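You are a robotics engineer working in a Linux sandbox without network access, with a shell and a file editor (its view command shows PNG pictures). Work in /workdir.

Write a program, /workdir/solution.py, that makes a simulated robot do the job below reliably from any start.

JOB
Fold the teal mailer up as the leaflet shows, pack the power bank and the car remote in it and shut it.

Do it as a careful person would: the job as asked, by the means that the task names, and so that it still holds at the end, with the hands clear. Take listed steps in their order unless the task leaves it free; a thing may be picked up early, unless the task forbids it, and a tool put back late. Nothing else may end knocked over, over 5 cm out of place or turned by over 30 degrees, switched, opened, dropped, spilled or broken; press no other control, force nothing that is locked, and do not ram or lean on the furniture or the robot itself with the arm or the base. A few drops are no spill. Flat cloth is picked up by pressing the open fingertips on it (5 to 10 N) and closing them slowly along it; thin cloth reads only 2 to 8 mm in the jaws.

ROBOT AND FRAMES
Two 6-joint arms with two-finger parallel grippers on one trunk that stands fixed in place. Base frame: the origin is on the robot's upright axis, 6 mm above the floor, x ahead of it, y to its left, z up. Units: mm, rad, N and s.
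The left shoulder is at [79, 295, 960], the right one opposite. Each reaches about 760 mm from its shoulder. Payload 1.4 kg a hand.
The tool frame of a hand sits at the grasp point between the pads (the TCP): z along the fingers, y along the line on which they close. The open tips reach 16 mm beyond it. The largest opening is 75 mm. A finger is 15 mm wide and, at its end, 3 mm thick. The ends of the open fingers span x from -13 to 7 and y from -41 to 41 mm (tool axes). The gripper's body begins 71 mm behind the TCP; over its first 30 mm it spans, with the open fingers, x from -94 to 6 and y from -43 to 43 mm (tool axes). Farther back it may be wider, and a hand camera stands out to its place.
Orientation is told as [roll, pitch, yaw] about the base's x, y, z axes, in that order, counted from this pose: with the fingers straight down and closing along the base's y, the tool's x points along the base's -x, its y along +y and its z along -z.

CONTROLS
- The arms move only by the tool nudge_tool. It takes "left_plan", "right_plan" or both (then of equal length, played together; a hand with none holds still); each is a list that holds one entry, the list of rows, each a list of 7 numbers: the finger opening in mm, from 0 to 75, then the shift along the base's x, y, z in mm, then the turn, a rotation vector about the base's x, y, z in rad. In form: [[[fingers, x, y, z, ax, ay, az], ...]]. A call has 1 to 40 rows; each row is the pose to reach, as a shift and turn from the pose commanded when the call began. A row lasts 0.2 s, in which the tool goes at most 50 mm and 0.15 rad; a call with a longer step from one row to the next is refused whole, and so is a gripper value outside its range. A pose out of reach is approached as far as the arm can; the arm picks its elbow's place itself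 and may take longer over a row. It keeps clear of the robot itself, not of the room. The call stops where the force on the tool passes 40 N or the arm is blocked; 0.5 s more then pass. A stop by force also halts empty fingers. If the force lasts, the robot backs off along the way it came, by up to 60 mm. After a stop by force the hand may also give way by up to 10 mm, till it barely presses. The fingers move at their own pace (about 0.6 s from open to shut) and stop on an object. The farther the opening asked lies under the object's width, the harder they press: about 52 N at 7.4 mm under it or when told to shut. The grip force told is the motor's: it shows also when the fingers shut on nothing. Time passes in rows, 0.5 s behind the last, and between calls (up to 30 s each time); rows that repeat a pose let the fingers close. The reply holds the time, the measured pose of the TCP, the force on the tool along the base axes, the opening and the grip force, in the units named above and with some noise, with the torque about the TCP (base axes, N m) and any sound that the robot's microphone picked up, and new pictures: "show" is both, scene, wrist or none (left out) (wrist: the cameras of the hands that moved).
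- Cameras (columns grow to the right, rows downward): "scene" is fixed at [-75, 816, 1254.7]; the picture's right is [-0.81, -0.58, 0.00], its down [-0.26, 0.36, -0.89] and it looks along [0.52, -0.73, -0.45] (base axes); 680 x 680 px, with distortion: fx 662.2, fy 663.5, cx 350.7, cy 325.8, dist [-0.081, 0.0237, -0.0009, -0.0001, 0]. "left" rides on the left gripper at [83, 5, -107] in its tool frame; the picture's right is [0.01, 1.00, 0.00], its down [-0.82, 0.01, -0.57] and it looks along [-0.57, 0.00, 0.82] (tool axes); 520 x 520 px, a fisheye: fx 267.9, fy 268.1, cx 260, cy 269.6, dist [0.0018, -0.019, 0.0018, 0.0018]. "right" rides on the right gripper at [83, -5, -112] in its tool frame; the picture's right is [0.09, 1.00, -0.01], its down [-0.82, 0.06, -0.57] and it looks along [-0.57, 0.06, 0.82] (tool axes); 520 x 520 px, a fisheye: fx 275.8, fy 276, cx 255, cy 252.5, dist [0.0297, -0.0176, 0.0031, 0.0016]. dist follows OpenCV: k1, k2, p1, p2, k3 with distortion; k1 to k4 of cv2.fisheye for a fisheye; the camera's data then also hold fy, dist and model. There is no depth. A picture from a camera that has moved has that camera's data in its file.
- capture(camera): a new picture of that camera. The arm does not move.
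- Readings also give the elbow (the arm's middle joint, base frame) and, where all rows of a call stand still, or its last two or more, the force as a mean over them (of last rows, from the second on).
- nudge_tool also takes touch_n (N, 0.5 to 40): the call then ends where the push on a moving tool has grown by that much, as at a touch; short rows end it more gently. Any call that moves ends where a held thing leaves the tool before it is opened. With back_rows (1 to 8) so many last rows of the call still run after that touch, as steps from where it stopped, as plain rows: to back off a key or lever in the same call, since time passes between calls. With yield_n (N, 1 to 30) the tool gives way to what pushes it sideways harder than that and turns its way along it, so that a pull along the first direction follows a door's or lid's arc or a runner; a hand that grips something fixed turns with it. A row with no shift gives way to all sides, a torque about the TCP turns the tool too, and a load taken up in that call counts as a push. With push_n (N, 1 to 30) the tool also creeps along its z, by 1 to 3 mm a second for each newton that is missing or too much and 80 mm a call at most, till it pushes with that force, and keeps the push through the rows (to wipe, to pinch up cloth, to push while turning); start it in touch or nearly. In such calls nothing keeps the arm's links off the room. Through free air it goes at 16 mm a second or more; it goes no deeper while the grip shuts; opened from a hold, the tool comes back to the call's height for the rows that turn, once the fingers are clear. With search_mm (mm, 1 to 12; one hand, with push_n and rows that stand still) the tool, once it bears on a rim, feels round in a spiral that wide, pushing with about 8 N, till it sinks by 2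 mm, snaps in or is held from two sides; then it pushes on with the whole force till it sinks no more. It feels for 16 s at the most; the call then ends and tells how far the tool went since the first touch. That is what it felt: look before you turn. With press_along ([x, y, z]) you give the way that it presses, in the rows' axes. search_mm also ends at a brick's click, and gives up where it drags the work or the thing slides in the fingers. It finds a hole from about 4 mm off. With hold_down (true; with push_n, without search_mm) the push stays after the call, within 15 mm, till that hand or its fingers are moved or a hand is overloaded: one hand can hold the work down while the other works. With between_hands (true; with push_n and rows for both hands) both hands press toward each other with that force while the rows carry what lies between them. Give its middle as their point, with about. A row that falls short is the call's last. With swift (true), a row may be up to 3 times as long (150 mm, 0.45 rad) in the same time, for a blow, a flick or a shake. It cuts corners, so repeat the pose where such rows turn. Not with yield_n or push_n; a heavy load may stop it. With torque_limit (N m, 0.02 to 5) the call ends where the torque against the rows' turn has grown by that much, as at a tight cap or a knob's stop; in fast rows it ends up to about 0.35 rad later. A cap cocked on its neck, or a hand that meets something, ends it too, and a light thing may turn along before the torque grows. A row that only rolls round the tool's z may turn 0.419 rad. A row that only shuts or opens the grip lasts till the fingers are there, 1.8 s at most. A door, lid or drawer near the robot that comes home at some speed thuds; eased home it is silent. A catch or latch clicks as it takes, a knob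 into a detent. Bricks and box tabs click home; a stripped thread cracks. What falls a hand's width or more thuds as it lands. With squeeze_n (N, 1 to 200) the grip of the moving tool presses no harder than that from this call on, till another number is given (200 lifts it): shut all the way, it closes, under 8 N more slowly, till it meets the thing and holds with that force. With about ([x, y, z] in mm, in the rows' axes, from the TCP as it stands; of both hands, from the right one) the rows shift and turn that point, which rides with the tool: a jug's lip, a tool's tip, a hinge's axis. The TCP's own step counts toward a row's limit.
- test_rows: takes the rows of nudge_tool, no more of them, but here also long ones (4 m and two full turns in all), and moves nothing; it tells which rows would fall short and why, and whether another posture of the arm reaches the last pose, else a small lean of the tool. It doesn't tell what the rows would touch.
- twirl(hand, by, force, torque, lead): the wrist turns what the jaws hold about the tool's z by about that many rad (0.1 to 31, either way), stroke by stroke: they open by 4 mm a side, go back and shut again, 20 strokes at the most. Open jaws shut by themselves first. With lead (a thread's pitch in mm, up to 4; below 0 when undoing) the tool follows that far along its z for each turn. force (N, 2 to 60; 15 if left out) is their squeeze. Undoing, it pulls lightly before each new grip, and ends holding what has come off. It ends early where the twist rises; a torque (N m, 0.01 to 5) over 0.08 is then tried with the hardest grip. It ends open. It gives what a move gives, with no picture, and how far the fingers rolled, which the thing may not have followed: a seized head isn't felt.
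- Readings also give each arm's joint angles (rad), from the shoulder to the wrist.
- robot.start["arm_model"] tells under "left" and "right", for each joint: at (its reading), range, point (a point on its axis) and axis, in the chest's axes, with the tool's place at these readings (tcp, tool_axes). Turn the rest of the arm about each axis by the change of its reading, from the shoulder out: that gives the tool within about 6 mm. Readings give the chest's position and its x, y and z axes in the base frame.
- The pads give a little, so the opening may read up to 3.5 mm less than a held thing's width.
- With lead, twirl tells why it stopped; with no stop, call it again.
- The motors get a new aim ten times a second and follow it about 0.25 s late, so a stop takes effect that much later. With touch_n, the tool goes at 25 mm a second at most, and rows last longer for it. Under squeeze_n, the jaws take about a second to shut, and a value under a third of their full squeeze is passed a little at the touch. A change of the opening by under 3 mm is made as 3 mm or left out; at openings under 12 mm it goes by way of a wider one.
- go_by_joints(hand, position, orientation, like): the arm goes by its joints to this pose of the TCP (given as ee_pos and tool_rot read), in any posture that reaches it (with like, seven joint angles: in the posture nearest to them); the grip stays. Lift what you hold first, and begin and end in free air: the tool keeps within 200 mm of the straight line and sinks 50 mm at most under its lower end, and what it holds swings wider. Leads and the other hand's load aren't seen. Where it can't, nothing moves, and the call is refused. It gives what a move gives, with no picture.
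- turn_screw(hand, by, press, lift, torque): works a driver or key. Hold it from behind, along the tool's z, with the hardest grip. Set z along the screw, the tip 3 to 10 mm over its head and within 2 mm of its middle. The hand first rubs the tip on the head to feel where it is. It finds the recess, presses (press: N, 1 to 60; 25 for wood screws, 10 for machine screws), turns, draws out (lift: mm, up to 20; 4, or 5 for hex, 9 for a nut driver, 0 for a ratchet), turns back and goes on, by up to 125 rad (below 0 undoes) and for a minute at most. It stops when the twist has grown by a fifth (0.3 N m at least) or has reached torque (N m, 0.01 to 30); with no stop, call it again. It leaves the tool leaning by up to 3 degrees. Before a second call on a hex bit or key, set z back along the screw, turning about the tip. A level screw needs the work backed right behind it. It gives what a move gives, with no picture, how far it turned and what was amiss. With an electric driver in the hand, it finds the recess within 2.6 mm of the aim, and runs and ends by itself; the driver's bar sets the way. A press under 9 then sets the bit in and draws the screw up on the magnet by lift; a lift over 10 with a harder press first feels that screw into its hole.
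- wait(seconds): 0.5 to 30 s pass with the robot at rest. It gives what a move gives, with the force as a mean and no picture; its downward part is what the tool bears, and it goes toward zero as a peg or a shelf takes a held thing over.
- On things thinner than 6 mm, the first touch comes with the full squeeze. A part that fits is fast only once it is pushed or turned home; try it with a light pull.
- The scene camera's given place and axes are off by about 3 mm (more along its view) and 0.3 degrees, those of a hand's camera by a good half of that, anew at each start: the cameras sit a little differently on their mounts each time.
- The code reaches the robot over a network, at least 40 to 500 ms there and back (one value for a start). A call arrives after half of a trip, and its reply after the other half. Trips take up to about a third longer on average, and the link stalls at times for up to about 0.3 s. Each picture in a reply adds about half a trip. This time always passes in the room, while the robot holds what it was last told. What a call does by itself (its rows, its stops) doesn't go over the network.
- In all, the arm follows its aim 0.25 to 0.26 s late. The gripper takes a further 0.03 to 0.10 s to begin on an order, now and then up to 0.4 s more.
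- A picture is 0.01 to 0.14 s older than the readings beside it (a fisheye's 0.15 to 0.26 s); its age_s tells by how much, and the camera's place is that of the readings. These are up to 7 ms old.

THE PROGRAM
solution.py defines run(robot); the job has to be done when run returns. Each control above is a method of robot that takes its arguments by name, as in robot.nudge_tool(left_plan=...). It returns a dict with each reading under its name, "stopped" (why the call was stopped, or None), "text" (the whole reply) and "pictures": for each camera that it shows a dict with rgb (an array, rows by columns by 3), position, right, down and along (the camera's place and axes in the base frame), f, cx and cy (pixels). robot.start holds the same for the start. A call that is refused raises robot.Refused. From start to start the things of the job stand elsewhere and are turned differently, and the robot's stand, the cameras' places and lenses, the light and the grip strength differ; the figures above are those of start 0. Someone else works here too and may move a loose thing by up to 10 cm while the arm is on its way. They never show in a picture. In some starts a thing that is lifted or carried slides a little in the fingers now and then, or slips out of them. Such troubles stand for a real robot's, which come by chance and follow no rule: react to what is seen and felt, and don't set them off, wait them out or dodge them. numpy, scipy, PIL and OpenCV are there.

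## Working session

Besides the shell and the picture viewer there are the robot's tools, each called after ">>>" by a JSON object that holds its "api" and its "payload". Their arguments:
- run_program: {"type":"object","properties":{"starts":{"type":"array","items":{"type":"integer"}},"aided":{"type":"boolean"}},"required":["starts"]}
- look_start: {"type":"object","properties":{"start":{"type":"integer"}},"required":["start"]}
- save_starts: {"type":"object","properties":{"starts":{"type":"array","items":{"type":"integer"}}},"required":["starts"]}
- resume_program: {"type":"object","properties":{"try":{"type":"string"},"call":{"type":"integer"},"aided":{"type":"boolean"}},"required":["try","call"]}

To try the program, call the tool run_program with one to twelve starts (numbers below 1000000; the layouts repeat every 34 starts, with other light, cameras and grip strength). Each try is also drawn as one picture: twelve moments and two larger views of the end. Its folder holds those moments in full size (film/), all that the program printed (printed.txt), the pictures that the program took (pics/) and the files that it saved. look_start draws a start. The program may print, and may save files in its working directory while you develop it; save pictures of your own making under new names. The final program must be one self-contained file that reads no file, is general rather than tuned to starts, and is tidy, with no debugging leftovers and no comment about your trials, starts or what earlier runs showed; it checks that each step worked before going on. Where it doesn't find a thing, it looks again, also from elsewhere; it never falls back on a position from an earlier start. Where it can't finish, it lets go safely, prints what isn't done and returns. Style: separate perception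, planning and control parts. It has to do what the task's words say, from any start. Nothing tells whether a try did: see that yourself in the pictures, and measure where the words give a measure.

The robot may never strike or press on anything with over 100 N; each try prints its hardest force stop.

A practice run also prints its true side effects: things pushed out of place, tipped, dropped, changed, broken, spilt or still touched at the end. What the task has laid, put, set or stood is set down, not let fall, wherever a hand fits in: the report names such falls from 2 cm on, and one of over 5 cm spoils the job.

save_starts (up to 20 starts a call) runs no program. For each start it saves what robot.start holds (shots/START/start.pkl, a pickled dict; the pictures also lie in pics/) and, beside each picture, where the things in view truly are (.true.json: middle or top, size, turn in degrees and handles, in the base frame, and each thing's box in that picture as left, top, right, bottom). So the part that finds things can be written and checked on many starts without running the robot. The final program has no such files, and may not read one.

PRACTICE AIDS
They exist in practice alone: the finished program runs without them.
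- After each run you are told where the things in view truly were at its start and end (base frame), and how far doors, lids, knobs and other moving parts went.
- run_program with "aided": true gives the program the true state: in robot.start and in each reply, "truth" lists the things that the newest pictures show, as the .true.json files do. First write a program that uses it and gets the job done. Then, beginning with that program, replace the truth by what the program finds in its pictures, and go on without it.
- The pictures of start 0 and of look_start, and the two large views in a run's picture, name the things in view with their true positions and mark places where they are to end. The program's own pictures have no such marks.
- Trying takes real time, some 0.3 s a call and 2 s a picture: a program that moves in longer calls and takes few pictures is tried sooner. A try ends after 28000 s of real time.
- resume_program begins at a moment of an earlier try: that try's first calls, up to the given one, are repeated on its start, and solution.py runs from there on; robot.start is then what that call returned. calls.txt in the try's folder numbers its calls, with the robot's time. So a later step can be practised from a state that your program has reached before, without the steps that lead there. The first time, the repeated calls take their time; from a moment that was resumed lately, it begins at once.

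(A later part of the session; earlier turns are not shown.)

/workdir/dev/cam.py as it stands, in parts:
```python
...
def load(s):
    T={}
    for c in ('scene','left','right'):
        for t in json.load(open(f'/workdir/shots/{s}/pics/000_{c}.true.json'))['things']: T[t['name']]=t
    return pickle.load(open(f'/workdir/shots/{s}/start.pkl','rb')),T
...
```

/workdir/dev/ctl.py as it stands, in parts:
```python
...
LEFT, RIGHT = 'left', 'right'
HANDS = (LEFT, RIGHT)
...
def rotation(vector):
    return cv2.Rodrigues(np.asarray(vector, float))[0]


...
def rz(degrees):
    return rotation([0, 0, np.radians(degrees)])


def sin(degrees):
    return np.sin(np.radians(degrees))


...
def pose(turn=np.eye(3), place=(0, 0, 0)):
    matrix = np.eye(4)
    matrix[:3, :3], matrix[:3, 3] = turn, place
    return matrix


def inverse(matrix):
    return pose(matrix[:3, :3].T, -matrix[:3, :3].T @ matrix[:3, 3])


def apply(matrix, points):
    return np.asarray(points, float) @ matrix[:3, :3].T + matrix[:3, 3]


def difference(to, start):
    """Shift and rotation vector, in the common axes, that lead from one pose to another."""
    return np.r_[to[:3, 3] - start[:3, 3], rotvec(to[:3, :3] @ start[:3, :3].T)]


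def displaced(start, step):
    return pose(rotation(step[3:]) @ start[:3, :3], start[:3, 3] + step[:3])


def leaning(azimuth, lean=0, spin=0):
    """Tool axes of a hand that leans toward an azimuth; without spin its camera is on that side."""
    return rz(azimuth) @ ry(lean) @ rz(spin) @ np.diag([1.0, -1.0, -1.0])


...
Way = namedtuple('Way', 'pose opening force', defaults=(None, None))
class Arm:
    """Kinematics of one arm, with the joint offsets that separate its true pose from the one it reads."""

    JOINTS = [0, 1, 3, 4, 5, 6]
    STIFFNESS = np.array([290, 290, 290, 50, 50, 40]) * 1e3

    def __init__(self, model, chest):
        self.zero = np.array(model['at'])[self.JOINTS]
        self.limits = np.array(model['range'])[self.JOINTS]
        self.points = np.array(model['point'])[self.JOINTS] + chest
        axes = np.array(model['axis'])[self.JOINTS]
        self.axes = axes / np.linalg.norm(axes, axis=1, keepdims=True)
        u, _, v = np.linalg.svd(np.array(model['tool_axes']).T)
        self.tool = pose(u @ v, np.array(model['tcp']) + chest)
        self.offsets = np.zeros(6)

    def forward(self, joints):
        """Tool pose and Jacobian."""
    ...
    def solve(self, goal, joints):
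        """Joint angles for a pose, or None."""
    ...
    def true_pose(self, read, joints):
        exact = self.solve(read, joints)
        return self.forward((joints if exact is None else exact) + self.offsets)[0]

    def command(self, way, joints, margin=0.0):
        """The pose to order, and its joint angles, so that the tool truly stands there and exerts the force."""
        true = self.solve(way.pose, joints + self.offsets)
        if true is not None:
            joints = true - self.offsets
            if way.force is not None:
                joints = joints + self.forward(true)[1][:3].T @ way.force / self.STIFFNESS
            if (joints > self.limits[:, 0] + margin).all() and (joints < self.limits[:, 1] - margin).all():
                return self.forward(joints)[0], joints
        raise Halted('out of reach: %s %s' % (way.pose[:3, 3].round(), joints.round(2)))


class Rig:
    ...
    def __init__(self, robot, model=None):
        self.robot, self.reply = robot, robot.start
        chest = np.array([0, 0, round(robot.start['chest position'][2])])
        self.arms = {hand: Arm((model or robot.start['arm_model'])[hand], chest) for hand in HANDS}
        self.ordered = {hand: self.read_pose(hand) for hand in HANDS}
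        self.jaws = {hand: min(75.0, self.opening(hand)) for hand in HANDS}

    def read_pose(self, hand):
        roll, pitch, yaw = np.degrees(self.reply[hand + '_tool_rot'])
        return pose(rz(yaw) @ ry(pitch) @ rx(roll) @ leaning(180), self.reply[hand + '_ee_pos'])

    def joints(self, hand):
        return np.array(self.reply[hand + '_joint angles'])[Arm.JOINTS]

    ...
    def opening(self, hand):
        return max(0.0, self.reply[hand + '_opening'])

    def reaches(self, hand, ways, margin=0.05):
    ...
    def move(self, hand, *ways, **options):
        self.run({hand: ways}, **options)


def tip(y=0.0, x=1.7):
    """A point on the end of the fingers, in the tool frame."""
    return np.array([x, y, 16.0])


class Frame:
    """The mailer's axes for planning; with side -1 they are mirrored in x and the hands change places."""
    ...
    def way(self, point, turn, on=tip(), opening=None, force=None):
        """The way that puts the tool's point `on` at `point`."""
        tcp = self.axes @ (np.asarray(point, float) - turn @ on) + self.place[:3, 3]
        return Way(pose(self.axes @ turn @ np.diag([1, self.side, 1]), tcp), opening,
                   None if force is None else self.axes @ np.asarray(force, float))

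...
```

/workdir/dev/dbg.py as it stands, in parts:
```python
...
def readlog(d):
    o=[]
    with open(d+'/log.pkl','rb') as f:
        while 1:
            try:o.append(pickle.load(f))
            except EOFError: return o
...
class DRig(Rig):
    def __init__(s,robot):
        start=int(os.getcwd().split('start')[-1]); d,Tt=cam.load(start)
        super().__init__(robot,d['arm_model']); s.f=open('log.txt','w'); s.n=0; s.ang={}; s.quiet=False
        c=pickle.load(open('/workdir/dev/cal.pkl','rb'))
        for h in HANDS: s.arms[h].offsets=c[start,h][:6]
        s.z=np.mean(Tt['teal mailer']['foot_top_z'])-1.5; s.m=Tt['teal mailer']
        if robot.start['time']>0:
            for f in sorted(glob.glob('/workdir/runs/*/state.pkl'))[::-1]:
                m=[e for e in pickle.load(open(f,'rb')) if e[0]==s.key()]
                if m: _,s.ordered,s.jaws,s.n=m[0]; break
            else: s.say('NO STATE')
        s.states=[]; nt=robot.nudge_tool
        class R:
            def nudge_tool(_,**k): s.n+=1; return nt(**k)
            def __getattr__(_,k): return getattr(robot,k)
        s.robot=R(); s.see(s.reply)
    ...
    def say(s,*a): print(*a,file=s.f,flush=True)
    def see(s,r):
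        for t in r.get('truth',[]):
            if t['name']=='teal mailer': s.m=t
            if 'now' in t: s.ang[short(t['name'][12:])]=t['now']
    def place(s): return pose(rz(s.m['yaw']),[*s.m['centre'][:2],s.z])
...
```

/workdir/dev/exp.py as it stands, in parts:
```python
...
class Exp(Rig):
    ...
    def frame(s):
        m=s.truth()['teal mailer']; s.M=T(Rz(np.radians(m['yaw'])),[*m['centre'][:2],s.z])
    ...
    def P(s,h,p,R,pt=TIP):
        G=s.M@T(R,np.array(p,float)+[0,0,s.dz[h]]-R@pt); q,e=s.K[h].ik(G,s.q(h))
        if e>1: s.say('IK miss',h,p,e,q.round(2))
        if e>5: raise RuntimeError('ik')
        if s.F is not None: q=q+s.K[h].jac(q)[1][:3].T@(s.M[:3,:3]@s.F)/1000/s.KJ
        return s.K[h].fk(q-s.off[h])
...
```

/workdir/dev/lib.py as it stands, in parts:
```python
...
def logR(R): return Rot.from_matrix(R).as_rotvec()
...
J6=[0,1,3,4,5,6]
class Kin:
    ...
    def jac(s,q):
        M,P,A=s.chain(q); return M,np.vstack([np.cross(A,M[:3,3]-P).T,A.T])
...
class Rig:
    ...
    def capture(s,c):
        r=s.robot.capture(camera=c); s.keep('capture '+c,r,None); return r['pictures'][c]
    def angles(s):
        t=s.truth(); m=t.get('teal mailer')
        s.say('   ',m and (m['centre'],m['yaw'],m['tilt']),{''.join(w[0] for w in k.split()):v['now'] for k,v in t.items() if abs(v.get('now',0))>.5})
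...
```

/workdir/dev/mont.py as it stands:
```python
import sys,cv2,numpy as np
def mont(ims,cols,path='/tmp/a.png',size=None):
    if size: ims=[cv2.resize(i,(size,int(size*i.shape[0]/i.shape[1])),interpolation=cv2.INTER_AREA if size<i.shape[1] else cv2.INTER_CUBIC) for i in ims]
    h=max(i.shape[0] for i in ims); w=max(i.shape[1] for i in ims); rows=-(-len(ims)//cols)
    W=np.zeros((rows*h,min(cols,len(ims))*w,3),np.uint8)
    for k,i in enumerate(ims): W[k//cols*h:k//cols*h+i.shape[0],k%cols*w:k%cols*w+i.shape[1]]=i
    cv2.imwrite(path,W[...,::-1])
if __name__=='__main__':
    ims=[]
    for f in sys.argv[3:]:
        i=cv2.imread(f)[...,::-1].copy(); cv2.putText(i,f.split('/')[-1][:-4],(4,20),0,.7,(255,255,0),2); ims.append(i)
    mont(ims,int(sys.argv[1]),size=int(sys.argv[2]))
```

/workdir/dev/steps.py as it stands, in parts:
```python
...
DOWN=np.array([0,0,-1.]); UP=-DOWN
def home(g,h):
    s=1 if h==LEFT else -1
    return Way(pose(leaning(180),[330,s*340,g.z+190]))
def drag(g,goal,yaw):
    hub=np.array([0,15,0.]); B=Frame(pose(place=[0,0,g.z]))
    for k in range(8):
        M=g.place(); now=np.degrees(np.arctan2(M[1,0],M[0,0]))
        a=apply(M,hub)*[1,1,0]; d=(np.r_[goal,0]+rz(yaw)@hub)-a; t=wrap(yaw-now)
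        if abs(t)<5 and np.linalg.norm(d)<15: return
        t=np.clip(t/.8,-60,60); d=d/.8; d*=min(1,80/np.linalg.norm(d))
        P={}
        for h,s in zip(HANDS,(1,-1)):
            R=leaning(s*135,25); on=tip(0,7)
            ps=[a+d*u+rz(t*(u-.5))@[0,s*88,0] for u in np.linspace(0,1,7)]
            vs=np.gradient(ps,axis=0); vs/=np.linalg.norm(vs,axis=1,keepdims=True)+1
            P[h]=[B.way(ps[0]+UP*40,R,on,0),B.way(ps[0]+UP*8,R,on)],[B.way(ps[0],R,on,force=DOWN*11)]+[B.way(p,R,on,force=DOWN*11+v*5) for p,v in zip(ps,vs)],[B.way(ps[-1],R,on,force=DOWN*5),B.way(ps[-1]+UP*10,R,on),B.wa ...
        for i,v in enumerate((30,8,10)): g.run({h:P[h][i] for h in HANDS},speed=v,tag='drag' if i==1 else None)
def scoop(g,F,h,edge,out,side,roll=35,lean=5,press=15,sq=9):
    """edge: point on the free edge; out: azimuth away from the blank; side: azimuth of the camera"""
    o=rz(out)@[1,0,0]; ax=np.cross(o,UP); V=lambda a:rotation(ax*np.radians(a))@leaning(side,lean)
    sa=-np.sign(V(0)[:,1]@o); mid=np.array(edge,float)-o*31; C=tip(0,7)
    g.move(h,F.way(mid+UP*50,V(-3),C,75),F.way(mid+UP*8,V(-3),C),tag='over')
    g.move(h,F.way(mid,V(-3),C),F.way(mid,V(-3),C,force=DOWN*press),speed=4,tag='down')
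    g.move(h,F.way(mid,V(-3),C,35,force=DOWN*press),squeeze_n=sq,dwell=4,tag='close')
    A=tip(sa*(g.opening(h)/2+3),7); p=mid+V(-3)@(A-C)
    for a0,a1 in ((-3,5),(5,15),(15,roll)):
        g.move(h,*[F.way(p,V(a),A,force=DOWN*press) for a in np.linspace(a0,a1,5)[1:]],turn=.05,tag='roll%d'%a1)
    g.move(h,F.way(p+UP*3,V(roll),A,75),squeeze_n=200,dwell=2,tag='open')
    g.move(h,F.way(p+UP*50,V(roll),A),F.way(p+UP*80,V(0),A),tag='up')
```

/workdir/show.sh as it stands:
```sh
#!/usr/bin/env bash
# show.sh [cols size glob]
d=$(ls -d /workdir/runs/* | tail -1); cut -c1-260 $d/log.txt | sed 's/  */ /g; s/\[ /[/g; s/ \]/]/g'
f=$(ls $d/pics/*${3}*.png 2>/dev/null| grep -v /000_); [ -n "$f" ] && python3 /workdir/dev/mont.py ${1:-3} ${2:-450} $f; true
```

>>> {"api": "run_program", "payload": {"starts": [27], "aided": true}}

```text
start 27: the program crashed; ended at 88 s after 30 calls; force stops 0; side effects: post box is still touched; picture: runs/024_start27/film.png
truly, at the start (base frame, mm): teal mailer middle [452.0, -17.0, 734.0], turned -91.0 degrees; power bank middle [521.0, 287.0, 740.0], turned -98.0 degrees; teal mailer inside top [456.0, -17.0, 735.0], turned -91.0 degrees; car remote middle [495.0, -349.0, 741.0], turned -1.0 degrees; teal mailer left front ear middle [373.0, 91.0, 734.0], turned to -0.0 degrees (shut 90.0, open 0.0); teal mailer front wall middle [371.0, -17.0, 734.0], turned to 0.0 degrees (shut 90.0, open 0.0); teal mailer left outer wall middle [453.0, 100.0, 734.0], turned to -0.0 degrees (shut 90.0, open 0.0); teal mailer left wall top middle [454.0, 132.0, 734.0], turned to 0.0 degrees (shut 90.0, open 0.0); teal mailer right front ear middle [371.0, -124.0, 734.0], turned to -0.0 degrees (shut 90.0, open 0.0); teal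 mailer left inner wall middle [454.0, 164.0, 734.0], turned to 0.0 degrees (shut 90.0, open 0.0); teal mailer right outer wall middle [451.0, -135.0, 734.0], turned to -0.0 degrees (shut 90.0, open 0.0); teal mailer right wall top middle [451.0, -167.0, 734.0], turned to 0.0 degrees (shut 90.0, open 0.0); teal mailer right inner wall middle [450.0, -199.0, 734.0], turned to 0.0 degrees (shut 90.0, open 0.0); teal mailer left back ear middle [533.0, 90.0, 734.0], turned to 0.0 degrees (shut 90.0, open 0.0); teal mailer back wall middle [534.0, -18.0, 734.0], turned to -0.0 degrees (shut 90.0, open 0.0); teal mailer right back ear middle [531.0, -126.0, 734.0], turned to 0.0 degrees (shut 90.0, open 0.0)
truly, at the end (base frame, mm): teal mailer middle [413.0, -45.0, 734.0], turned -16.0 degrees; power bank middle [521.0, 287.0, 740.0], turned -98.0 degrees; teal mailer inside top [414.0, -41.0, 735.0], turned -16.0 degrees; car remote middle [495.0, -349.0, 741.0], turned -1.0 degrees; teal mailer front wall middle [391.0, -123.0, 734.0], turned to 0.0 degrees (shut 90.0, open 0.0); teal mailer right front ear middle [495.0, -151.0, 734.0], turned to 0.1 degrees (shut 90.0, open 0.0); teal mailer right outer wall middle [526.0, -76.0, 734.0], turned to 0.0 degrees (shut 90.0, open 0.0); teal mailer right wall top middle [557.0, -85.0, 734.0], turned to 0.0 degrees (shut 90.0, open 0.0); teal mailer left front ear middle [288.0, -93.0, 734.0], turned to 0.1 degrees (shut 90.0, open 0.0); teal mailer back wall middle [435.0, 34.0, 734.0], turned to 0.0 degrees (shut 90.0, open 0.0); teal mailer right inner wall middle [588.0, -94.0, 734.0], turned to -0.0 degrees (shut 90.0, open 0.0); teal mailer right back ear middle [539.0, 3.0, 734.0], turned to 0.2 degrees (shut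 90.0, open 0.0); teal mailer left outer wall middle [300.0, -13.0, 734.0], turned to 0.0 degrees (shut 90.0, open 0.0); teal mailer left wall top middle [269.0, -4.0, 734.0], turned to 0.0 degrees (shut 90.0, open 0.0); teal mailer left back ear middle [331.0, 61.0, 734.0], turned to 0.1 degrees (shut 90.0, open 0.0); teal mailer left inner wall middle [238.0, 4.0, 734.0], turned to -0.0 degrees (shut 90.0, open 0.0)
truly, parts that move: teal mailer left front ear turns from 90 (shut) to 0 (open) degrees: -0 at the start, -0 to 0.1 on the way, 0.1 at the end; teal mailer front wall turns from 90 (shut) to 0 (open) degrees: 0 at the start, 0 to 7.8 on the way, 0 at the end; teal mailer left outer wall turns from 90 (shut) to 0 (open) degrees: -0 at the start, -0 to -0 on the way, 0 at the end; teal mailer left wall top turns from 90 (shut) to 0 (open) degrees: 0 at the start, 0 to 0 on the way, 0 at the end; teal mailer right front ear turns from 90 (shut) to 0 (open) degrees: -0 at the start, -0 to 0.1 on the way, 0.1 at the end; teal mailer left inner wall turns from 90 (shut) to 0 (open) degrees: 0 at the start, 0 to 0 on the way, -0 at the end; teal mailer right outer wall turns from 90 (shut) to 0 (open) degrees: -0 at the start, -0 to -0 on the way, 0 at the end; teal mailer right wall top turns from 90 (shut) to 0 (open) degrees: 0 at the start, 0 to 0 on the way, 0 at the end
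Traceback (most recent call last):
  File "solution.py", line 8, in run
    scoop(g,Frame(g.place()),RIGHT,[30,-110.5,0],-90,180)
    ~~~~~^^^^^^^^^^^^^^^^^^^^^^^^^^^^^^^^^^^^^^^^^^^^^^^^
  File "/workdir/dev/steps.py", line 29, in scoop
    g.move(h,*[F.way(p,V(a),A,force=DOWN*press) for a in np.linspace(a0,a1,5)[1:]],turn=.05,tag='roll%d'%a1)
    ~~~~~~^^^^^^^^^^^^^^^^^^^^^^^^^^^^^^^^^^^^^^^^^^^^^^^^^^^^^^^^^^^^^^^^^^^^^^^^^^^^^^^^^^^^^^^^^^^^^^^^^^
  File "/workdir/dev/ctl.py", line 207, in move
    self.run({hand: ways}, **options)
    ~~~~~~~~^^^^^^^^^^^^^^^^^^^^^^^^^
  File "/workdir/dev/dbg.py", line 38, in run
    try: super().run(plans,**k)
         ~~~~~~~~~~~^^^^^^^^^^^
  File "/workdir/dev/ctl.py", line 191, in run
    rows = {hand: some + some[-1:] * dwell for hand, some in self.rows(plans, speed, turn).items()}
                                                             ~~~~~~~~~^^^^^^^^^^^^^^^^^^^^
  File "/workdir/dev/ctl.py", line 180, in rows
    goal, joints[hand] = self.arms[hand].command(way, joints[hand])
                         ~~~~~~~~~~~~~~~~~~~~~~~^^^^^^^^^^^^^^^^^^^
  File "/workdir/dev/ctl.py", line 137, in command
    raise Halted('out of reach: %s %s' % (way.pose[:3, 3].round(), joints.round(2)))
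ctl.Halted: out of reach: [ 432. -112.  767.] [0.56 1.3  0.74 1.44 1.98 0.88]
```

```bash
cd /workdir && bash show.sh 1 680
```

```text
2 drag l e[5 9 -1] F[1 4 6] o0/42 r e[-10 -6 -1] F[0 -4 12] o0/42 |424 -20 734 y-68 t0|
5 drag l e[9 7 -1] F[2 4 8] o0/41 r e[-11 -6 -1] F[-4 -4 12] o0/42 |410 -28 734 y-43 t0|
8 drag l e[12 6 1] F[4 3 7] o0/42 r e[-28 -8 -2] F[-7 -6 20] o0/42 |412 -32 734 y-30 t0|
11 drag l e[14 6 0] F[4 3 8] o0/42 r e[-23 -1 -2] F[-9 -2 16] o0/42 |414 -36 734 y-24 t0|
14 drag l e[14 4 0] F[5 2 6] o0/41 r e[-19 0 -1] F[-6 -2 13] o0/41 |415 -39 734 y-21 t0|
17 drag l e[14 4 0] F[3 2 7] o0/42 r e[-17 1 -1] F[-7 0 14] o0/41 |415 -40 734 y-19 t0|
20 drag l e[15 3 0] F[3 2 6] o0/42 r e[-13 1 -2] F[-6 -1 16] o0/41 |415 -41 734 y-17 t0|
23 drag l e[13 2 0] F[5 2 6] o0/41 r e[-13 1 -1] F[-5 -1 15] o0/42 |414 -41 734 y-16 t0|
25 home l e[0 -2 -2] F[1 -1 -1] o0/42 r e[-1 0 0] F[-2 -1 -1] o0/41 |414 -41 734 y-15 t0|
26 over r e[-1 1 2] F[-1 -1 1] o75/0 |414 -41 734 y-15 t0|
27 down r e[-2 -2 -2] F[1 2 12] o75/0 |414 -41 734 y-15 t0|
28 close r e[-3 -3 -2] F[2 0 13] o62/6 |413 -44 734 y-16 t0|
29 roll5 r e[-3 -4 -3] F[0 -5 11] o59/7 |414 -43 734 y-15 t0| fw=8
30 roll15 r e[-2 -2 -4] F[-1 -2 7] o47/0 |413 -45 734 y-16 t0| fw=0
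30 roll35 r e[-2 -7 -15] F[-1 -2 7] o47/0 |413 -45 734 y-16 t0|
```

```bash
cd /workdir/dev && cat > /tmp/k.py <<'E'
import sys; sys.path.insert(0,'/workdir/dev')
from exp import *
import glob
from scipy.optimize import least_squares
d,T_=cam.load(27); K=Kin(d['arm_model']['left'])
D=[]
for dd in ('020','021','022','023'):
  L=readlog('/workdir/runs/%s_start27'%dd)[1:]
  if dd=='021': L=L[:18]
  for e in L:
    if not e['what'].startswith('move') or e['stopped']: continue
    q=np.array(e['left_joint angles'])[J6]; P=read_pose(e,'left'); C=e['cmd']['left']
    M,J=K.jac(q); J[:3]/=1000
    er=np.r_[(C-P)[:3,3]/1000,logR(C[:3,:3]@P[:3,:3].T)]
    D.append((J,er,np.r_[e['left_force'],e['left_torque']],dd,e['n']))
J=np.array([x[0] for x in D]);E=np.array([x[1] for x in D]);W=np.array([x[2] for x in D]); tau=-np.einsum('nji,nj->ni',J,W)
dq=np.linalg.solve(J,E[...,None])[...,0]
for i in range(6):
    A=np.c_[tau,np.ones(len(tau))]; c=np.linalg.lstsq(A,dq[:,i],rcond=None)[0]; print(i,(c*1000).round(1),(np.std(dq[:,i]-A@c)*1000).round(1),(np.std(dq[:,i])*1000).round(1))
for x in D:
    if x[3]=='021' or (x[3]=='023' and x[4]<22): print(x[3],x[4],(x[1]*1000).round().astype(int),x[2][:3].round(),x[2][3:].round(1))
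E
python /tmp/k.py | sed 's/  */ /g'
```

```text
0 [ 1.8 0.4 -0.4 0.5 -0.5 -4.3 -1.4] 2.5 2.7
1 [ 1.9 1.2 -1.4 -0.2 7. -2.8 7.2] 8.4 8.9
2 [-1.6 1.9 2.3 -2.6 -7.7 6. -3.7] 10.3 12.9
3 [ 13.2 13.6 -35.1 56.1 -1.5 -19.1 2.5] 14.7 25.8
4 [ 9.8 0.7 -0.4 0.5 41.4 -23.9 -0.2] 6.8 11.6
5 [ 1. -0.4 0.6 -0.9 -3. 26.3 -0.7] 4.2 5.1
021 1 [-1 0 0 2 2 -2] [-2. 3. 1.] [ 0. -0. -0.]
021 2 [-1 0 -1 -1 3 8] [ 1. -0. 1.] [0. 0. 0.]
021 3 [ 0 -2 1 -2 1 6] [ 0. -1. 2.] [0. 0. 0.]
021 4 [-3 2 -3 8 6 7] [-2. 1. 8.] [0.1 0. 0. ]
021 5 [-5 5 -7 25 12 4] [-3. 2. 14.] [ 0.1 0.1 -0. ]
021 6 [-11 10 -15 52 28 9] [-6. 6. 23.] [ 0.1 0.2 -0. ]
021 7 [-11 10 -15 52 28 9] [-7. 6. 22.] [ 0.1 0.2 -0. ]
021 8 [ -1 2 2 6 -10 1] [ 0. 0. -2.] [-0. -0. 0.]
021 9 [-3 3 0 6 -7 1] [-2. 1. 1.] [-0. 0. -0.]
021 10 [-3 2 -1 6 -6 0] [ 0. -1. 2.] [0. 0. 0.]
021 11 [-9 7 -8 27 26 4] [-3. 2. 10.] [0. 0. 0.]
021 12 [-15 12 -15 53 50 8] [-4. 2. 17.] [0. 0.1 0. ]
021 13 [-24 19 -24 92 83 13] [-4. 6. 27.] [ 0.1 0.2 -0. ]
021 14 [-30 24 -29 113 105 14] [-6. 7. 35.] [ 0. 0.1 -0. ]
021 15 [-30 24 -29 113 105 14] [-6. 7. 35.] [0. 0.1 0. ]
021 16 [-3 1 0 5 4 3] [ 0. 0. -1.] [-0. -0.1 0. ]
021 17 [-2 0 2 2 -3 4] [ 1. -0. -2.] [-0. -0. -0.]
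021 18 [-2 1 0 2 -3 4] [-2. 1. 1.] [-0. 0. -0.]
023 1 [0 0 0 2 2 0] [-0. 0. -1.] [-0. 0. 0.]
023 2 [ 1 1 -2 -1 5 1] [ 3. -3. -2.] [0.1 0. 0. ]
023 3 [ 1 0 -2 2 9 0] [-0. 0. 0.] [ 0. -0. 0.]
023 4 [-2 2 -5 14 15 1] [-0. 0. 4.] [0. 0. 0.]
023 5 [-3 6 -5 26 20 6] [ 1. -2. 1.] [-0. -0. -0.]
023 6 [ 1 0 0 2 -1 6] [-0. 0. -1.] [-0. -0. 0.]
023 7 [ 0 -1 -1 4 8 1] [-3. 2. 1.] [-0. -0. -0.]
023 8 [ 1 -1 -2 2 7 0] [0. 1. 1.] [0. 0. 0.]
023 9 [ -7 7 -11 30 36 3] [-1. 3. 14.] [ 0. 0.1 -0. ]
023 10 [-15 8 -12 36 79 -3] [ 3. -1. 4.] [ 0. -0. 0.]
023 11 [ 3 0 -3 -2 5 1] [ 2. -1. -2.] [ 0. 0. -0.]
023 12 [ 1 0 -4 0 8 0] [-3. 0. 2.] [ 0. -0. 0.]
023 13 [ 1 1 -4 -1 6 1] [ 1. -0. -0.] [ 0. 0. -0.]
023 14 [ 0 2 -5 10 11 3] [-2. 0. 3.] [ 0. 0. -0.]
023 15 [-1 1 -5 11 14 1] [-4. 4. 7.] [0. 0. 0.]
023 16 [0 0 1 2 6 3] [ 0. 2. -0.] [ 0. -0. -0.]
023 17 [ 1 1 1 -1 2 0] [ 2. -2. -1.] [0. 0. 0.]
023 18 [-1 1 -2 0 3 1] [-2. -0. 1.] [0. 0. 0.]
023 19 [ -9 8 -12 40 41 4] [-0. -0. 11.] [0.1 0.1 0. ]
023 20 [ 5 10 -12 54 -24 14] [-7. 3. 16.] [-0. 0.1 0. ]
023 21 [ 3 1 0 7 -4 -4] [-1. -0. -2.] [-0.1 0. 0. ]
```

```bash
cd /workdir
sed -i 's/\[290, 290, 290, 50, 50, 40\]/[400, 400, 400, 14, 14, 10]/' dev/ctl.py
python - <<'E'
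s=open('/workdir/dev/steps.py').read()
s=s[:s.index('def scoop')]+'''def scoop(g,F,h,edge,out,side,roll=30,lean=5,press=18,sq=7,H=4,r0=-3,turn=.1,tag=None):
    """edge: point on the free edge; out: azimuth away from the blank; side: azimuth of the camera"""
    o=rz(out)@[1,0,0]; ax=np.cross(o,UP); V=lambda a:rotation(ax*np.radians(a))@leaning(side,lean)
    sa=-np.sign(V(0)[:,1]@o); mid=np.array(edge,float)-o*31; C=tip(0,7)
    g.move(h,F.way(mid+UP*40,V(r0),C,75),F.way(mid+UP*8,V(r0),C))
    g.move(h,F.way(mid,V(r0),C),F.way(mid,V(r0),C,force=DOWN*press),speed=4)
    f=DOWN*press-o*H
    g.move(h,F.way(mid,V(r0),C,35,force=f),squeeze_n=sq,dwell=4,tag=tag)
    A=tip(sa*(g.opening(h)/2+3),7); p=mid+V(r0)@(A-C)
    g.move(h,*[F.way(p,V(a),A,force=f) for a in np.linspace(r0,roll,7)[1:]],turn=turn,tag='  roll')
    g.move(h,F.way(p+UP*3,V(roll),A,75),squeeze_n=200,dwell=2)
    g.move(h,F.way(p+UP*50,V(roll),A),F.way(p+UP*60,V(0),A),tag='  up')
def flatten(g,F,h,p):
    R=leaning(180,5); p=np.array(p,float)
    g.move(h,F.way(p+UP*60,R,opening=0),F.way(p+UP*30,R),F.way(p,R),F.way(p,R),F.way(p,R),F.way(p+UP*40,R),speed=15)
'''
s=s.replace("force=DOWN*11+v*5","force=DOWN*11+v*4.5")
open('/workdir/dev/steps.py','w').write(s)
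E
cat > solution.py <<'E'
import sys; sys.path.insert(0,'/workdir/dev')
from dbg import *
from steps import *
def run(robot):
  g=DRig(robot)
  try:
    drag(g,[390,-60],0)
    g.run({h:[home(g,h)] for h in HANDS},tag='home')
    for k in (dict(),dict(press=24,sq=9),dict(H=7,sq=5),dict(r0=-5),dict(r0=-1.5),dict(lean=0),dict(H=0,press=24)):
        scoop(g,Frame(g.place()),RIGHT,[-35,-110.5,0],-90,180,tag=str(k),**k)
        flatten(g,Frame(g.place()),RIGHT,[-35,-100,0])
  except Halted as e: g.say('HALT',e)
E
```

```text
(no output)
```

>>> {"api": "run_program", "payload": {"starts": [27], "aided": true}}

```text
start 27: the program ran to its end; ended at 147 s after 64 calls; force stops 0; side effects: post box is still touched; picture: runs/025_start27/film.png
truly, at the start (base frame, mm): teal mailer middle [452.0, -17.0, 734.0], turned -91.0 degrees; power bank middle [521.0, 287.0, 740.0], turned -98.0 degrees; teal mailer inside top [456.0, -17.0, 735.0], turned -91.0 degrees; car remote middle [495.0, -349.0, 741.0], turned -1.0 degrees; teal mailer left front ear middle [373.0, 91.0, 734.0], turned to -0.0 degrees (shut 90.0, open 0.0); teal mailer front wall middle [371.0, -17.0, 734.0], turned to 0.0 degrees (shut 90.0, open 0.0); teal mailer left outer wall middle [453.0, 100.0, 734.0], turned to -0.0 degrees (shut 90.0, open 0.0); teal mailer left wall top middle [454.0, 132.0, 734.0], turned to 0.0 degrees (shut 90.0, open 0.0); teal mailer right front ear middle [371.0, -124.0, 734.0], turned to -0.0 degrees (shut 90.0, open 0.0); teal mailer left inner wall middle [454.0, 164.0, 734.0], turned to 0.0 degrees (shut 90.0, open 0.0); teal mailer right outer wall middle [451.0, -135.0, 734.0], turned to -0.0 degrees (shut 90.0, open 0.0); teal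 mailer right wall top middle [451.0, -167.0, 734.0], turned to 0.0 degrees (shut 90.0, open 0.0); teal mailer right inner wall middle [450.0, -199.0, 734.0], turned to 0.0 degrees (shut 90.0, open 0.0); teal mailer left back ear middle [533.0, 90.0, 734.0], turned to 0.0 degrees (shut 90.0, open 0.0); teal mailer back wall middle [534.0, -18.0, 734.0], turned to -0.0 degrees (shut 90.0, open 0.0); teal mailer right back ear middle [531.0, -126.0, 734.0], turned to 0.0 degrees (shut 90.0, open 0.0)
truly, at the end (base frame, mm): teal mailer middle [420.0, 7.0, 734.0], turned -9.0 degrees; power bank middle [527.0, 303.0, 740.0], turned -100.0 degrees; teal mailer inside top [420.0, 11.0, 735.0], turned -9.0 degrees; car remote middle [495.0, -349.0, 741.0], turned -1.0 degrees; teal mailer front wall middle [407.0, -73.0, 734.0], turned to 1.0 degrees (shut 90.0, open 0.0); teal mailer left front ear middle [300.0, -55.0, 734.0], turned to 0.1 degrees (shut 90.0, open 0.0); teal mailer left outer wall middle [304.0, 26.0, 734.0], turned to 0.0 degrees (shut 90.0, open 0.0); teal mailer left wall top middle [272.0, 31.0, 734.0], turned to -0.1 degrees (shut 90.0, open 0.0); teal mailer right front ear middle [513.0, -90.0, 734.0], turned to 0.2 degrees (shut 90.0, open 0.0); teal mailer back wall middle [433.0, 87.0, 734.0], turned to 0.0 degrees (shut 90.0, open 0.0); teal mailer right outer wall middle [536.0, -12.0, 734.0], turned to 0.0 degrees (shut 90.0, open 0.0); teal mailer left back ear middle [326.0, 103.0, 734.0], turned to 0.1 degrees (shut 90.0, open 0.0); teal mailer left inner wall middle [240.0, 36.0, 734.0], turned to -0.0 degrees (shut 90.0, open 0.0); teal mailer right wall top middle [568.0, -17.0, 734.0], turned to 0.0 degrees (shut 90.0, open 0.0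); teal mailer right back ear middle [539.0, 68.0, 734.0], turned to 0.1 degrees (shut 90.0, open 0.0); teal mailer right inner wall middle [599.0, -23.0, 734.0], turned to 0.0 degrees (shut 90.0, open 0.0)
truly, parts that move: teal mailer left front ear turns from 90 (shut) to 0 (open) degrees: -0 at the start, -0 to 0.1 on the way, 0.1 at the end; teal mailer front wall turns from 90 (shut) to 0 (open) degrees: 0 at the start, 0 to 1 on the way, 1 at the end; teal mailer left outer wall turns from 90 (shut) to 0 (open) degrees: -0 at the start, -0 to 0.1 on the way, 0 at the end; teal mailer left wall top turns from 90 (shut) to 0 (open) degrees: 0 at the start, -0.1 to 0 on the way, -0.1 at the end; teal mailer right front ear turns from 90 (shut) to 0 (open) degrees: -0 at the start, -0 to 0.2 on the way, 0.2 at the end; teal mailer left inner wall turns from 90 (shut) to 0 (open) degrees: 0 at the start, 0 to 0 on the way, -0 at the end; teal mailer right outer wall turns from 90 (shut) to 0 (open) degrees: -0 at the start, -0 to 0.1 on the way, 0 at the end; teal mailer right wall top turns from 90 (shut) to 0 (open) degrees: 0 at the start, 0 to 0 on the way, 0 at the end
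```

```bash
cd /workdir && bash show.sh 1 680
```

```text
2 drag l e[0 -5 -1] F[5 2 5] o0/42 r e[-6 -2 -3] F[0 0 6] o0/42 |394 -38 734 y-45 t0|
5 drag l e[4 4 0] F[3 4 9] o0/41 r e[-16 -6 -1] F[-5 -4 14] o0/42 |404 -42 734 y-24 t0|
8 drag l e[5 2 0] F[5 2 8] o0/42 r e[-15 -2 -1] F[-5 -1 13] o0/42 |403 -49 734 y-17 t0|
11 drag l e[3 3 0] F[5 3 9] o0/42 r e[-15 -1 -1] F[-7 1 14] o0/42 |401 -50 734 y-16 t0|
14 drag l e[5 4 -1] F[5 1 8] o0/41 r e[-13 -1 -2] F[-6 -1 15] o0/41 |401 -53 734 y-14 t0|
17 drag l e[3 4 0] F[4 2 7] o0/42 r e[-13 -3 -1] F[-6 1 11] o0/41 |399 -54 734 y-12 t0|
20 drag l e[4 5 0] F[5 1 7] o0/42 r e[-11 -4 -1] F[-6 -1 16] o0/41 |399 -54 734 y-11 t0|
23 drag l e[5 3 0] F[6 1 7] o0/41 r e[-12 -3 -1] F[-5 1 12] o0/42 |398 -55 734 y-10 t0|
25 home l e[0 -1 1] F[-1 -2 -1] o0/42 r e[-1 -1 0] F[-2 -1 -1] o0/41 |399 -55 734 y-10 t0|
28 {} r e[1 1 -1] F[2 0 9] o56/0 |400 -51 734 y-10 t0|
29 roll r e[4 16 -9] F[-1 -5 13] o35/0 |406 -39 734 y-10 t0|
31 up r e[0 0 1] F[2 1 0] o75/0 |404 -40 734 y-10 t0|
35 {'press': 24, 'sq': 9} r e[-1 -2 -2] F[0 -5 22] o63/15 |403 -44 734 y-10 t0|
36 roll r e[2 18 -10] F[1 -1 18] o36/0 |407 -34 734 y-10 t0|
38 up r e[0 0 1] F[-2 -2 0] o75/0 |406 -34 734 y-10 t0|
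42 {'H': 7, 'sq': 5} r e[-1 -1 -1] F[-2 -6 12] o67/4 |406 -36 734 y-10 t0|
43 roll r e[7 33 -12] F[0 -2 18] o42/0 |416 -13 734 y-10 t0|
45 up r e[0 -1 0] F[0 0 0] o75/0 |410 -20 734 y-10 t0|
49 {'r0': -5} r e[-1 -8 -1] F[2 -2 14] o47/5 |410 -21 734 y-10 t0|
50 roll r e[2 7 -6] F[-2 -5 15] o36/0 |414 -7 734 y-10 t0|
52 up r e[0 0 0] F[3 1 -1] o75/0 |413 -6 734 y-10 t0|
56 {'r0': -1.5} r e[0 3 -1] F[-1 -3 8] o65/5 |413 -5 734 y-10 t0|
57 roll r e[4 20 -10] F[-4 -4 14] o34/0 |416 2 734 y-10 t0|
59 up r e[0 -1 0] F[-1 -1 0] o75/0 |416 2 734 y-10 t0|
63 {'lean': 0} r e[-1 0 -1] F[1 -2 15] o64/6 |416 0 734 y-10 t0|
64 roll r e[4 14 -8] F[-4 -5 14] o46/0 |420 7 734 y-9 t0|
HALT out of reach: [377. -59. 768.] [0.71 1.29 0.73 1.55 1.9 0.95]
```

```bash
cd /workdir
cat > dev/see.py <<'E'
from ctl import *
from scipy.ndimage import map_coordinates
from scipy.optimize import least_squares

# ---------------------------------------------------------------- the mailer's shape
# Mailer frame: origin in the middle of the floor's thickness, x to the box's right, y toward the lid.

CARD = 3.0
WALL = 58.0
FRONT, BACK, SIDE = -52.5, 52.5, 88.3
LID, TUCK, TUCK_END, SIDE_END = 110.5, 212.3, 263.5, 210.3

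Panel = namedtuple('Panel', 'parent point axis outline')


def panels():
    """Each panel's parent, crease and outline in the flat blank."""
    def whole(half):
        return half + [(-x, y) for x, y in half[::-1]]

    found = {
        'floor': (None, (0, 0), (1, 0), whole([(SIDE, FRONT), (SIDE, BACK)])),
        'front': ('floor', (0, FRONT), (-1, 0), whole([(7, -103), (10, -110), (85, -110), (85, FRONT)])),
        'back': ('floor', (0, BACK), (1, 0), whole([(85, BACK), (85, LID)])),
        'lid': ('back', (0, LID), (1, 0), whole([(77.5, LID), (77.5, TUCK)])),
        'tuck': ('lid', (0, TUCK), (1, 0), whole([(73, TUCK), (73, 243), (71.5, 251), (67, 257), (61, 261.5), (53, 263)])),
    }
    for name, s in ((LEFT, -1), (RIGHT, 1)):
        for part, parent, crease, outline in (
                ('front ear', 'front', 85, [(85, -108), (110, -107), (135, -92), (135, -58), (132, -55.5), (85, -55.5)]),
                ('back ear', 'back', 85, [(85, 55.5), (132, 55.5), (135, 58), (135, 92), (110, 107), (85, 108)]),
                ('outer', 'floor', SIDE, [(SIDE, -54), (146.3, -54), (146.3, 54), (SIDE, 54)]),
                ('top', name + ' outer', 146.3, [(146.3, -50), (153.2, -50), (153.2, 50), (146.3, 50)]),
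                ('inner', name + ' top', 153.2, [(153.2, -50), (210, -47), (210, 47), (153.2, 50)]),
                ('wing', 'lid', 77.5, [(77.5, 113), (92, 118), (106, 128), (118, 141), (127, 155), (127, 189), (77.5, 207)])):
            found[name + ' ' + part] = (parent, (s * crease, 0), (0, -s), [(s * x, y) for x, y in outline][::s])
    return {name: Panel(parent, np.r_[point, 0.0], np.r_[axis, 0.0], np.c_[outline, np.zeros(len(outline))])
            for name, (parent, point, axis, outline) in found.items()}


def rim(outline, step, inset=0.0):
    """Points along an outline, with their outward normals."""
    points, normals = [], []
    for a, b in zip(outline, np.roll(outline, -1, axis=0)):
        length = np.linalg.norm(b - a)
        along = (b - a) / length
        if length > 3 * inset:
            for distance in np.linspace(inset, length - inset, int(length / step) + 2):
                points.append(a + along * distance)
                normals.append([along[1], -along[0], 0])
    return np.array(points), np.array(normals)


PANELS = panels()
CONTOURS = {name: rim(panel.outline, 15)[0] for name, panel in PANELS.items()}
EDGES = {name: rim(panel.outline, 5, 2.5) for name, panel in PANELS.items()}


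def unfold(angles):
    """Where each panel lies in the mailer frame, for crease angles in degrees."""
    placed = {None: np.eye(4)}
    for name, panel in PANELS.items():
        turn = rotation(panel.axis * np.radians(angles.get(name, 0)))
        placed[name] = placed[panel.parent] @ pose(turn, panel.point - turn @ panel.point)
    return placed


# ---------------------------------------------------------------- perception

class NotSeen(Exception):
    """The pictures do not show what was looked for."""


def gripper_parts(opening):
    """Corner points of the convex parts of a hand, in its tool frame."""
    finger = np.array([(7, 0, 16), (-4, 0, 16), (7, 3, 16), (-4, 3, 16), (7, 0, -53), (7, 21, -53), (7, 20, -41),
                       (-55, 0, -31), (-55, 14, -31), (-55, 21, -53)], float) + [0, opening / 2, 0]
    body = np.array([(x, y, z) for x in (-98, 8) for y in (-62, 62) for z in (-42, -100)], float)
    return [finger, finger * [1, -1, 1], body]


class View:
    """A hand camera's picture, with what is known about the hand when it was taken."""

    def __init__(self, picture, hand, read, joints, opening):
        self.hand, self.joints, self.lens = hand, joints, picture
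        u, _, v = np.linalg.svd(np.array([picture['right'], picture['down'], picture['along']]).T)
        self.mount = inverse(read) @ pose(u @ v, picture['position'])
        self.rgb = cv2.GaussianBlur(picture['rgb'].astype(np.float32), (0, 0), 0.7)
        red, green, blue = np.moveaxis(self.rgb, 2, 0)
        self.strength = np.clip(green - red, 0, None)
        self.teal = ((green - red) / (green + red + 10) > 0.15) & (blue < 1.25 * green + 3) & (blue > 0.7 * green)
        self.clear = self.unhidden(opening)

    def project(self, points):
        """Pixels of points given in the camera's axes."""
        radius = np.maximum(np.hypot(points[..., 0], points[..., 1]), 1e-9)
        angle = np.arctan2(radius, points[..., 2])
        scale = angle * np.polyval([*self.lens['dist'][::-1], 1], np.minimum(angle, 1.3) ** 2) / radius
        return points[..., :2] * scale[..., None] * [self.lens['f'], self.lens['fy']] + [self.lens['cx'], self.lens['cy']]

    def unhidden(self, opening):
        """Mask of the pixels that show neither the hand itself nor the lens's rim."""
        mask = np.zeros(self.teal.shape, np.uint8)
        cv2.circle(mask, (int(self.lens['cx']), int(self.lens['cy'])), int(1.03 * self.lens['f']), 1, -1)
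        for part in gripper_parts(opening):
            blend = np.linspace(0, 1, 6)[:, None, None, None]
            filled = (part[:, None] * blend + part[None] * (1 - blend)).reshape(-1, 3)
            pixels = self.project(apply(inverse(self.mount), filled))
            cv2.fillConvexPoly(mask, cv2.convexHull(pixels.astype(np.int32)), 0)
        return cv2.erode(mask, np.ones((13, 13), np.uint8), borderValue=0) > 0

    @staticmethod
    def sample(image, pixels, order=0):
        return map_coordinates(image, [pixels[..., 1], pixels[..., 0]], order=order)

    def silhouette(self, camera, placed, names=PANELS):
        """Mask of the panels, seen by a camera whose pose is given in the mailer frame."""
        mask = np.zeros(self.teal.shape, np.uint8)
        for name in names:
            pixels = self.project(apply(inverse(camera) @ placed[name], CONTOURS[name]))
            cv2.fillPoly(mask, [np.round(pixels * 8).astype(np.int32)], 1, shift=3)
        return mask > 0

    def match_edges(self, camera, angles, reach, names=PANELS):
        """For each panel: its points on the silhouette, the pixels where the teal ends near them, and the normals there."""
        placed, matches = unfold(angles), {}
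        covered = self.silhouette(camera, placed)
        steps = np.arange(-reach - 2.5, reach + 2.51, 0.25)
        for name in names:
            seen = inverse(camera) @ placed[name]
            points, outward = EDGES[name]
            points = points + [0, 0, np.sign(inverse(seen)[2, 3]) * CARD / 2]
            pixels = self.project(apply(seen, points))
            along = self.project(apply(seen, points + np.cross([0, 0, 1], outward))) - pixels
            normals = along[:, ::-1] * [1, -1] / (np.linalg.norm(along, axis=1, keepdims=True) + 1e-9)
            normals *= np.sign(((self.project(apply(seen, points + outward)) - pixels) * normals).sum(1))[:, None]
            line = pixels[:, None] + normals[:, None] * steps[:, None]
            strength, teal, clear = self.sample(self.strength, line, 1), self.sample(self.teal, line), self.sample(self.clear, line)
            drop = (strength[:, 8:-12] - strength[:, 12:-8]) * (teal & clear)[:, :-20] * (~teal & clear)[:, 20:]
            best = (drop * np.exp(-0.5 * (steps[10:-10] / reach) ** 2)).argmax(1)
            beyond = pixels[:, None] + normals[:, None] * np.array([6, 9, 12])[:, None]
            good = (drop[np.arange(len(best)), best] > 3) & ~self.sample(covered, beyond).any(1) & self.sample(self.clear, pixels)
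            matches[name] = points[good], (pixels + normals * steps[10:-10][best, None])[good], normals[good]
        return matches

    def edge_errors(self, camera, angles, matches):
        placed, seen = unfold(angles), inverse(camera)
        return np.concatenate([((self.project(apply(seen @ placed[name], points)) - pixels) * normals).sum(1)
                               for name, (points, pixels, normals) in matches.items()])

    def ground(self, camera, grid):
        """Pixels of a grid of points, for a camera posed in the same frame."""
        return self.project(apply(inverse(camera), grid))


def robust_step(errors, size, prior, scale):
    """One Gauss-Newton step from zero under a Cauchy loss; gives the step, its information matrix and the residuals."""
    base = errors(np.zeros(size))
    if len(base) < 25:
        raise NotSeen('the outline of the mailer is not in view')
    deviation, pull = prior
    jacobian = np.array([(errors(np.eye(size)[k] * deviation * 1e-3) - base) * 1e3 for k in range(size)]).T
    step = np.zeros(size)
    for _ in range(8):
        weighted = jacobian.T / (1 + ((base + jacobian @ step) / scale) ** 2) / (2 * scale) ** 2
        information = weighted @ jacobian + np.eye(size)
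        step = np.linalg.solve(information, pull / deviation - weighted @ base)
    return step * deviation, information / np.outer(deviation, deviation), base + jacobian @ step


def locate_camera(view, camera, angles, reaches):
    """The camera's pose in the mailer frame, fitted to the outline, and its covariance."""
    prior = np.array([30, 30, 30, 0.1, 0.1, 0.1]), 0
    for reach in reaches:
        matches = view.match_edges(camera, angles, reach)
        step, information, residuals = robust_step(
            lambda change: view.edge_errors(displaced(camera, change), angles, matches), 6, prior, 0.2 * reach)
        camera = displaced(camera, step)
    view.stat = len(residuals), np.median(np.abs(residuals))
    if len(residuals) < 80 or np.median(np.abs(residuals)) > 0.7:
        raise NotSeen('the outline of the mailer does not fit')
    return camera, np.linalg.inv(information)


def find_blank(view, camera, height):
    """Rough place of the flat blank, by matching its shape to the teal seen on the table's plane."""
    cell, half = 5, 60
    xs, ys = np.arange(-150, 1000, cell), np.arange(-700, 700, cell)
    pixels = view.ground(camera, np.stack(np.meshgrid(xs, ys, [height]), -1)[:, :, 0])
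    evidence = (view.sample(view.clear, pixels) * (2.0 * view.sample(view.teal, pixels) - 1)).astype(np.float32)
    best = (0, None)
    for yaw in range(0, 360, 4):
        shape = np.zeros((2 * half + 1,) * 2, np.float32)
        for panel in PANELS.values():
            cv2.fillPoly(shape, [np.round((panel.outline @ rz(yaw).T)[:, :2] / cell + half).astype(np.int32)], 1)
        _, score, _, (column, row) = cv2.minMaxLoc(cv2.matchTemplate(evidence, shape / shape.sum(), cv2.TM_CCORR))
        if score > best[0]:
            best = score, pose(rz(yaw), [xs[column + half], ys[row + half], height])
    if best[0] < 0.35:
        raise NotSeen('no flat teal mailer is in view')
    return best[1]


class Calibration:
    """Joint offsets, camera mounts, the table's height and the blank's places, adjusted to all sightings so far."""

    SPREAD = np.array([0.05] * 6 + [0.02] * 3 + [2, 2, 4] + [0.004] * 3)
    SLACK = np.diag([0.4] * 3 + [0.002] * 3) ** 2

    def __init__(self, arms, height):
        self.arms, self.height = arms, height
        self.errors = {hand: np.zeros(len(self.SPREAD)) for hand in HANDS}
        self.places, self.sightings = [], []

    def camera(self, view, errors=None):
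        errors = self.errors[view.hand] if errors is None else errors
        tool = self.arms[view.hand].forward(view.joints + self.arms[view.hand].deviation(view.joints, errors[:9]))[0]
        return tool @ view.mount @ pose(rotation(errors[12:]), errors[9:12])

    def place(self, planar, height=None):
        return pose(rz(planar[2]), [planar[0], planar[1], self.height if height is None else height])

    def add(self, view, camera, covariance):
        """Take in a camera pose measured against the blank at its latest place."""
        weight = np.linalg.cholesky(np.linalg.inv(covariance + self.SLACK)).T
        self.sightings.append((view, camera, weight, len(self.places) - 1))
        count = len(self.SPREAD)

        def split(values):
            errors = dict(zip(HANDS, values[:2 * count].reshape(2, -1) * self.SPREAD))
            return errors, values[2 * count], values[2 * count + 1:].reshape(-1, 3)

        def misfit(values):
            errors, height, places = split(values)
            return np.concatenate([values[:2 * count]] + [
                weight @ difference(inverse(self.place(places[index], height)) @ self.camera(view, errors[view.hand]), camera)
                for view, camera, weight, index in self.sightings])

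        start = np.concatenate([self.errors[hand] / self.SPREAD for hand in HANDS] + [[self.height], *self.places])
        solved = least_squares(misfit, start, loss='soft_l1', f_scale=2, x_scale='jac', max_nfev=12)
        self.errors, self.height, places = split(solved.x)
        self.places = list(places)
        for hand in HANDS:
            self.arms[hand].errors = self.errors[hand][:9]
E
python - <<'E'
s=open('/workdir/dev/ctl.py').read()
s=s.replace("self.offsets = np.zeros(6)\n","""self.errors = np.zeros(9)

    def deviation(self, joints, errors=None):
        \"\"\"True minus read joint angles: six offsets, and the sag of the three joints that carry the weight.\"\"\"
        errors = self.errors if errors is None else errors
        upper, fore, hand = np.cumsum(joints[1:4])
        levers = np.sin([upper, fore - 0.24, hand]) * [1, 0.8, 0.3 * np.sin(joints[4])]
        return errors[:6] + np.r_[0, errors[6:] * np.cumsum(levers[::-1])[::-1] * [0.5, 1, 3], 0, 0]
""")
s=s.replace("return self.forward((joints if exact is None else exact) + self.offsets)[0]","return self.forward((joints if exact is None else exact) + self.deviation(joints))[0]")
s=s.replace("true = self.solve(way.pose, joints + self.offsets)","true = self.solve(way.pose, joints + self.deviation(joints))").replace("joints = true - self.offsets","joints = true - self.deviation(true - self.deviation(true))")
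open('/workdir/dev/ctl.py','w').write(s)
s=open('/workdir/dev/dbg.py').read()
s=s.replace("""        c=pickle.load(open('/workdir/dev/cal.pkl','rb'))
        for h in HANDS: s.arms[h].offsets=c[start,h][:6]
        s.z=np.mean(Tt['teal mailer']['foot_top_z'])-1.5; s.m=Tt['teal mailer']""","""        s.z=np.mean(Tt['teal mailer']['foot_top_z']); s.m=Tt['teal mailer']; s.start=start""")
open('/workdir/dev/dbg.py','w').write(s)
E
cat > solution.py <<'E'
import sys; sys.path.insert(0,'/workdir/dev')
from dbg import *
from steps import *
def run(robot):
  g=DRig(robot); out=[]
  def shot(h,tag):
      r=robot.capture(camera=h); out.append((tag,h,r['pictures'][h],g.read_pose(h),g.joints(h),g.opening(h),g.ordered[h],g.reply[h+'_force'],g.reply[h+'_torque'])); pickle.dump(out,open('views.pkl','wb'))
  B=Frame(pose(place=[0,0,g.z])); c=apply(g.place(),[0,40,0])*[1,1,0]
  g.run({h:[Way(pose(leaning(180),[300,s*400,g.z+220]))] for h,s in zip(HANDS,(1,-1))})
  for h,s in zip(HANDS,(1,-1)):
    g.move(h,Way(pose(leaning(180-s*30),[400,s*60,g.z+230]),75),dwell=1); shot(h,'high')
    d=np.array([60,s*300,0])-c; az=np.degrees(np.arctan2(d[1],d[0])); u=d/np.linalg.norm(d)
    for a,l,sp,z,back in ((0,10,0,70,0),(0,10,80,80,0),(0,45,85,70,40),(70,40,0,110,0),(75,40,-75,80,40),(0,-15,0,90,100),(0,30,0,130,130),(-75,40,75,80,40),(-70,40,0,110,0),(0,45,-85,70,40),(0,10,-80,80,0),(0,0,0,170,110)):
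        R=leaning(az+a,l,sp)
        for k in range(12):
            w=B.way(c+u*(back+k*20)+UP*z+R[:,0]*[1,1,0]*(110 if sp==0 and a else 0),R)
            if g.reaches(h,[w],.12): break
        try: g.move(h,w,dwell=1,speed=40,turn=.14); shot(h,(a,l,sp,k))
        except Halted as e: g.say('HALT',h,a,l,sp,e)
    g.move(h,Way(pose(leaning(180),[300,s*400,g.z+220]),0),dwell=3); shot(h,'shut')
E
```

```text
(no output)
```

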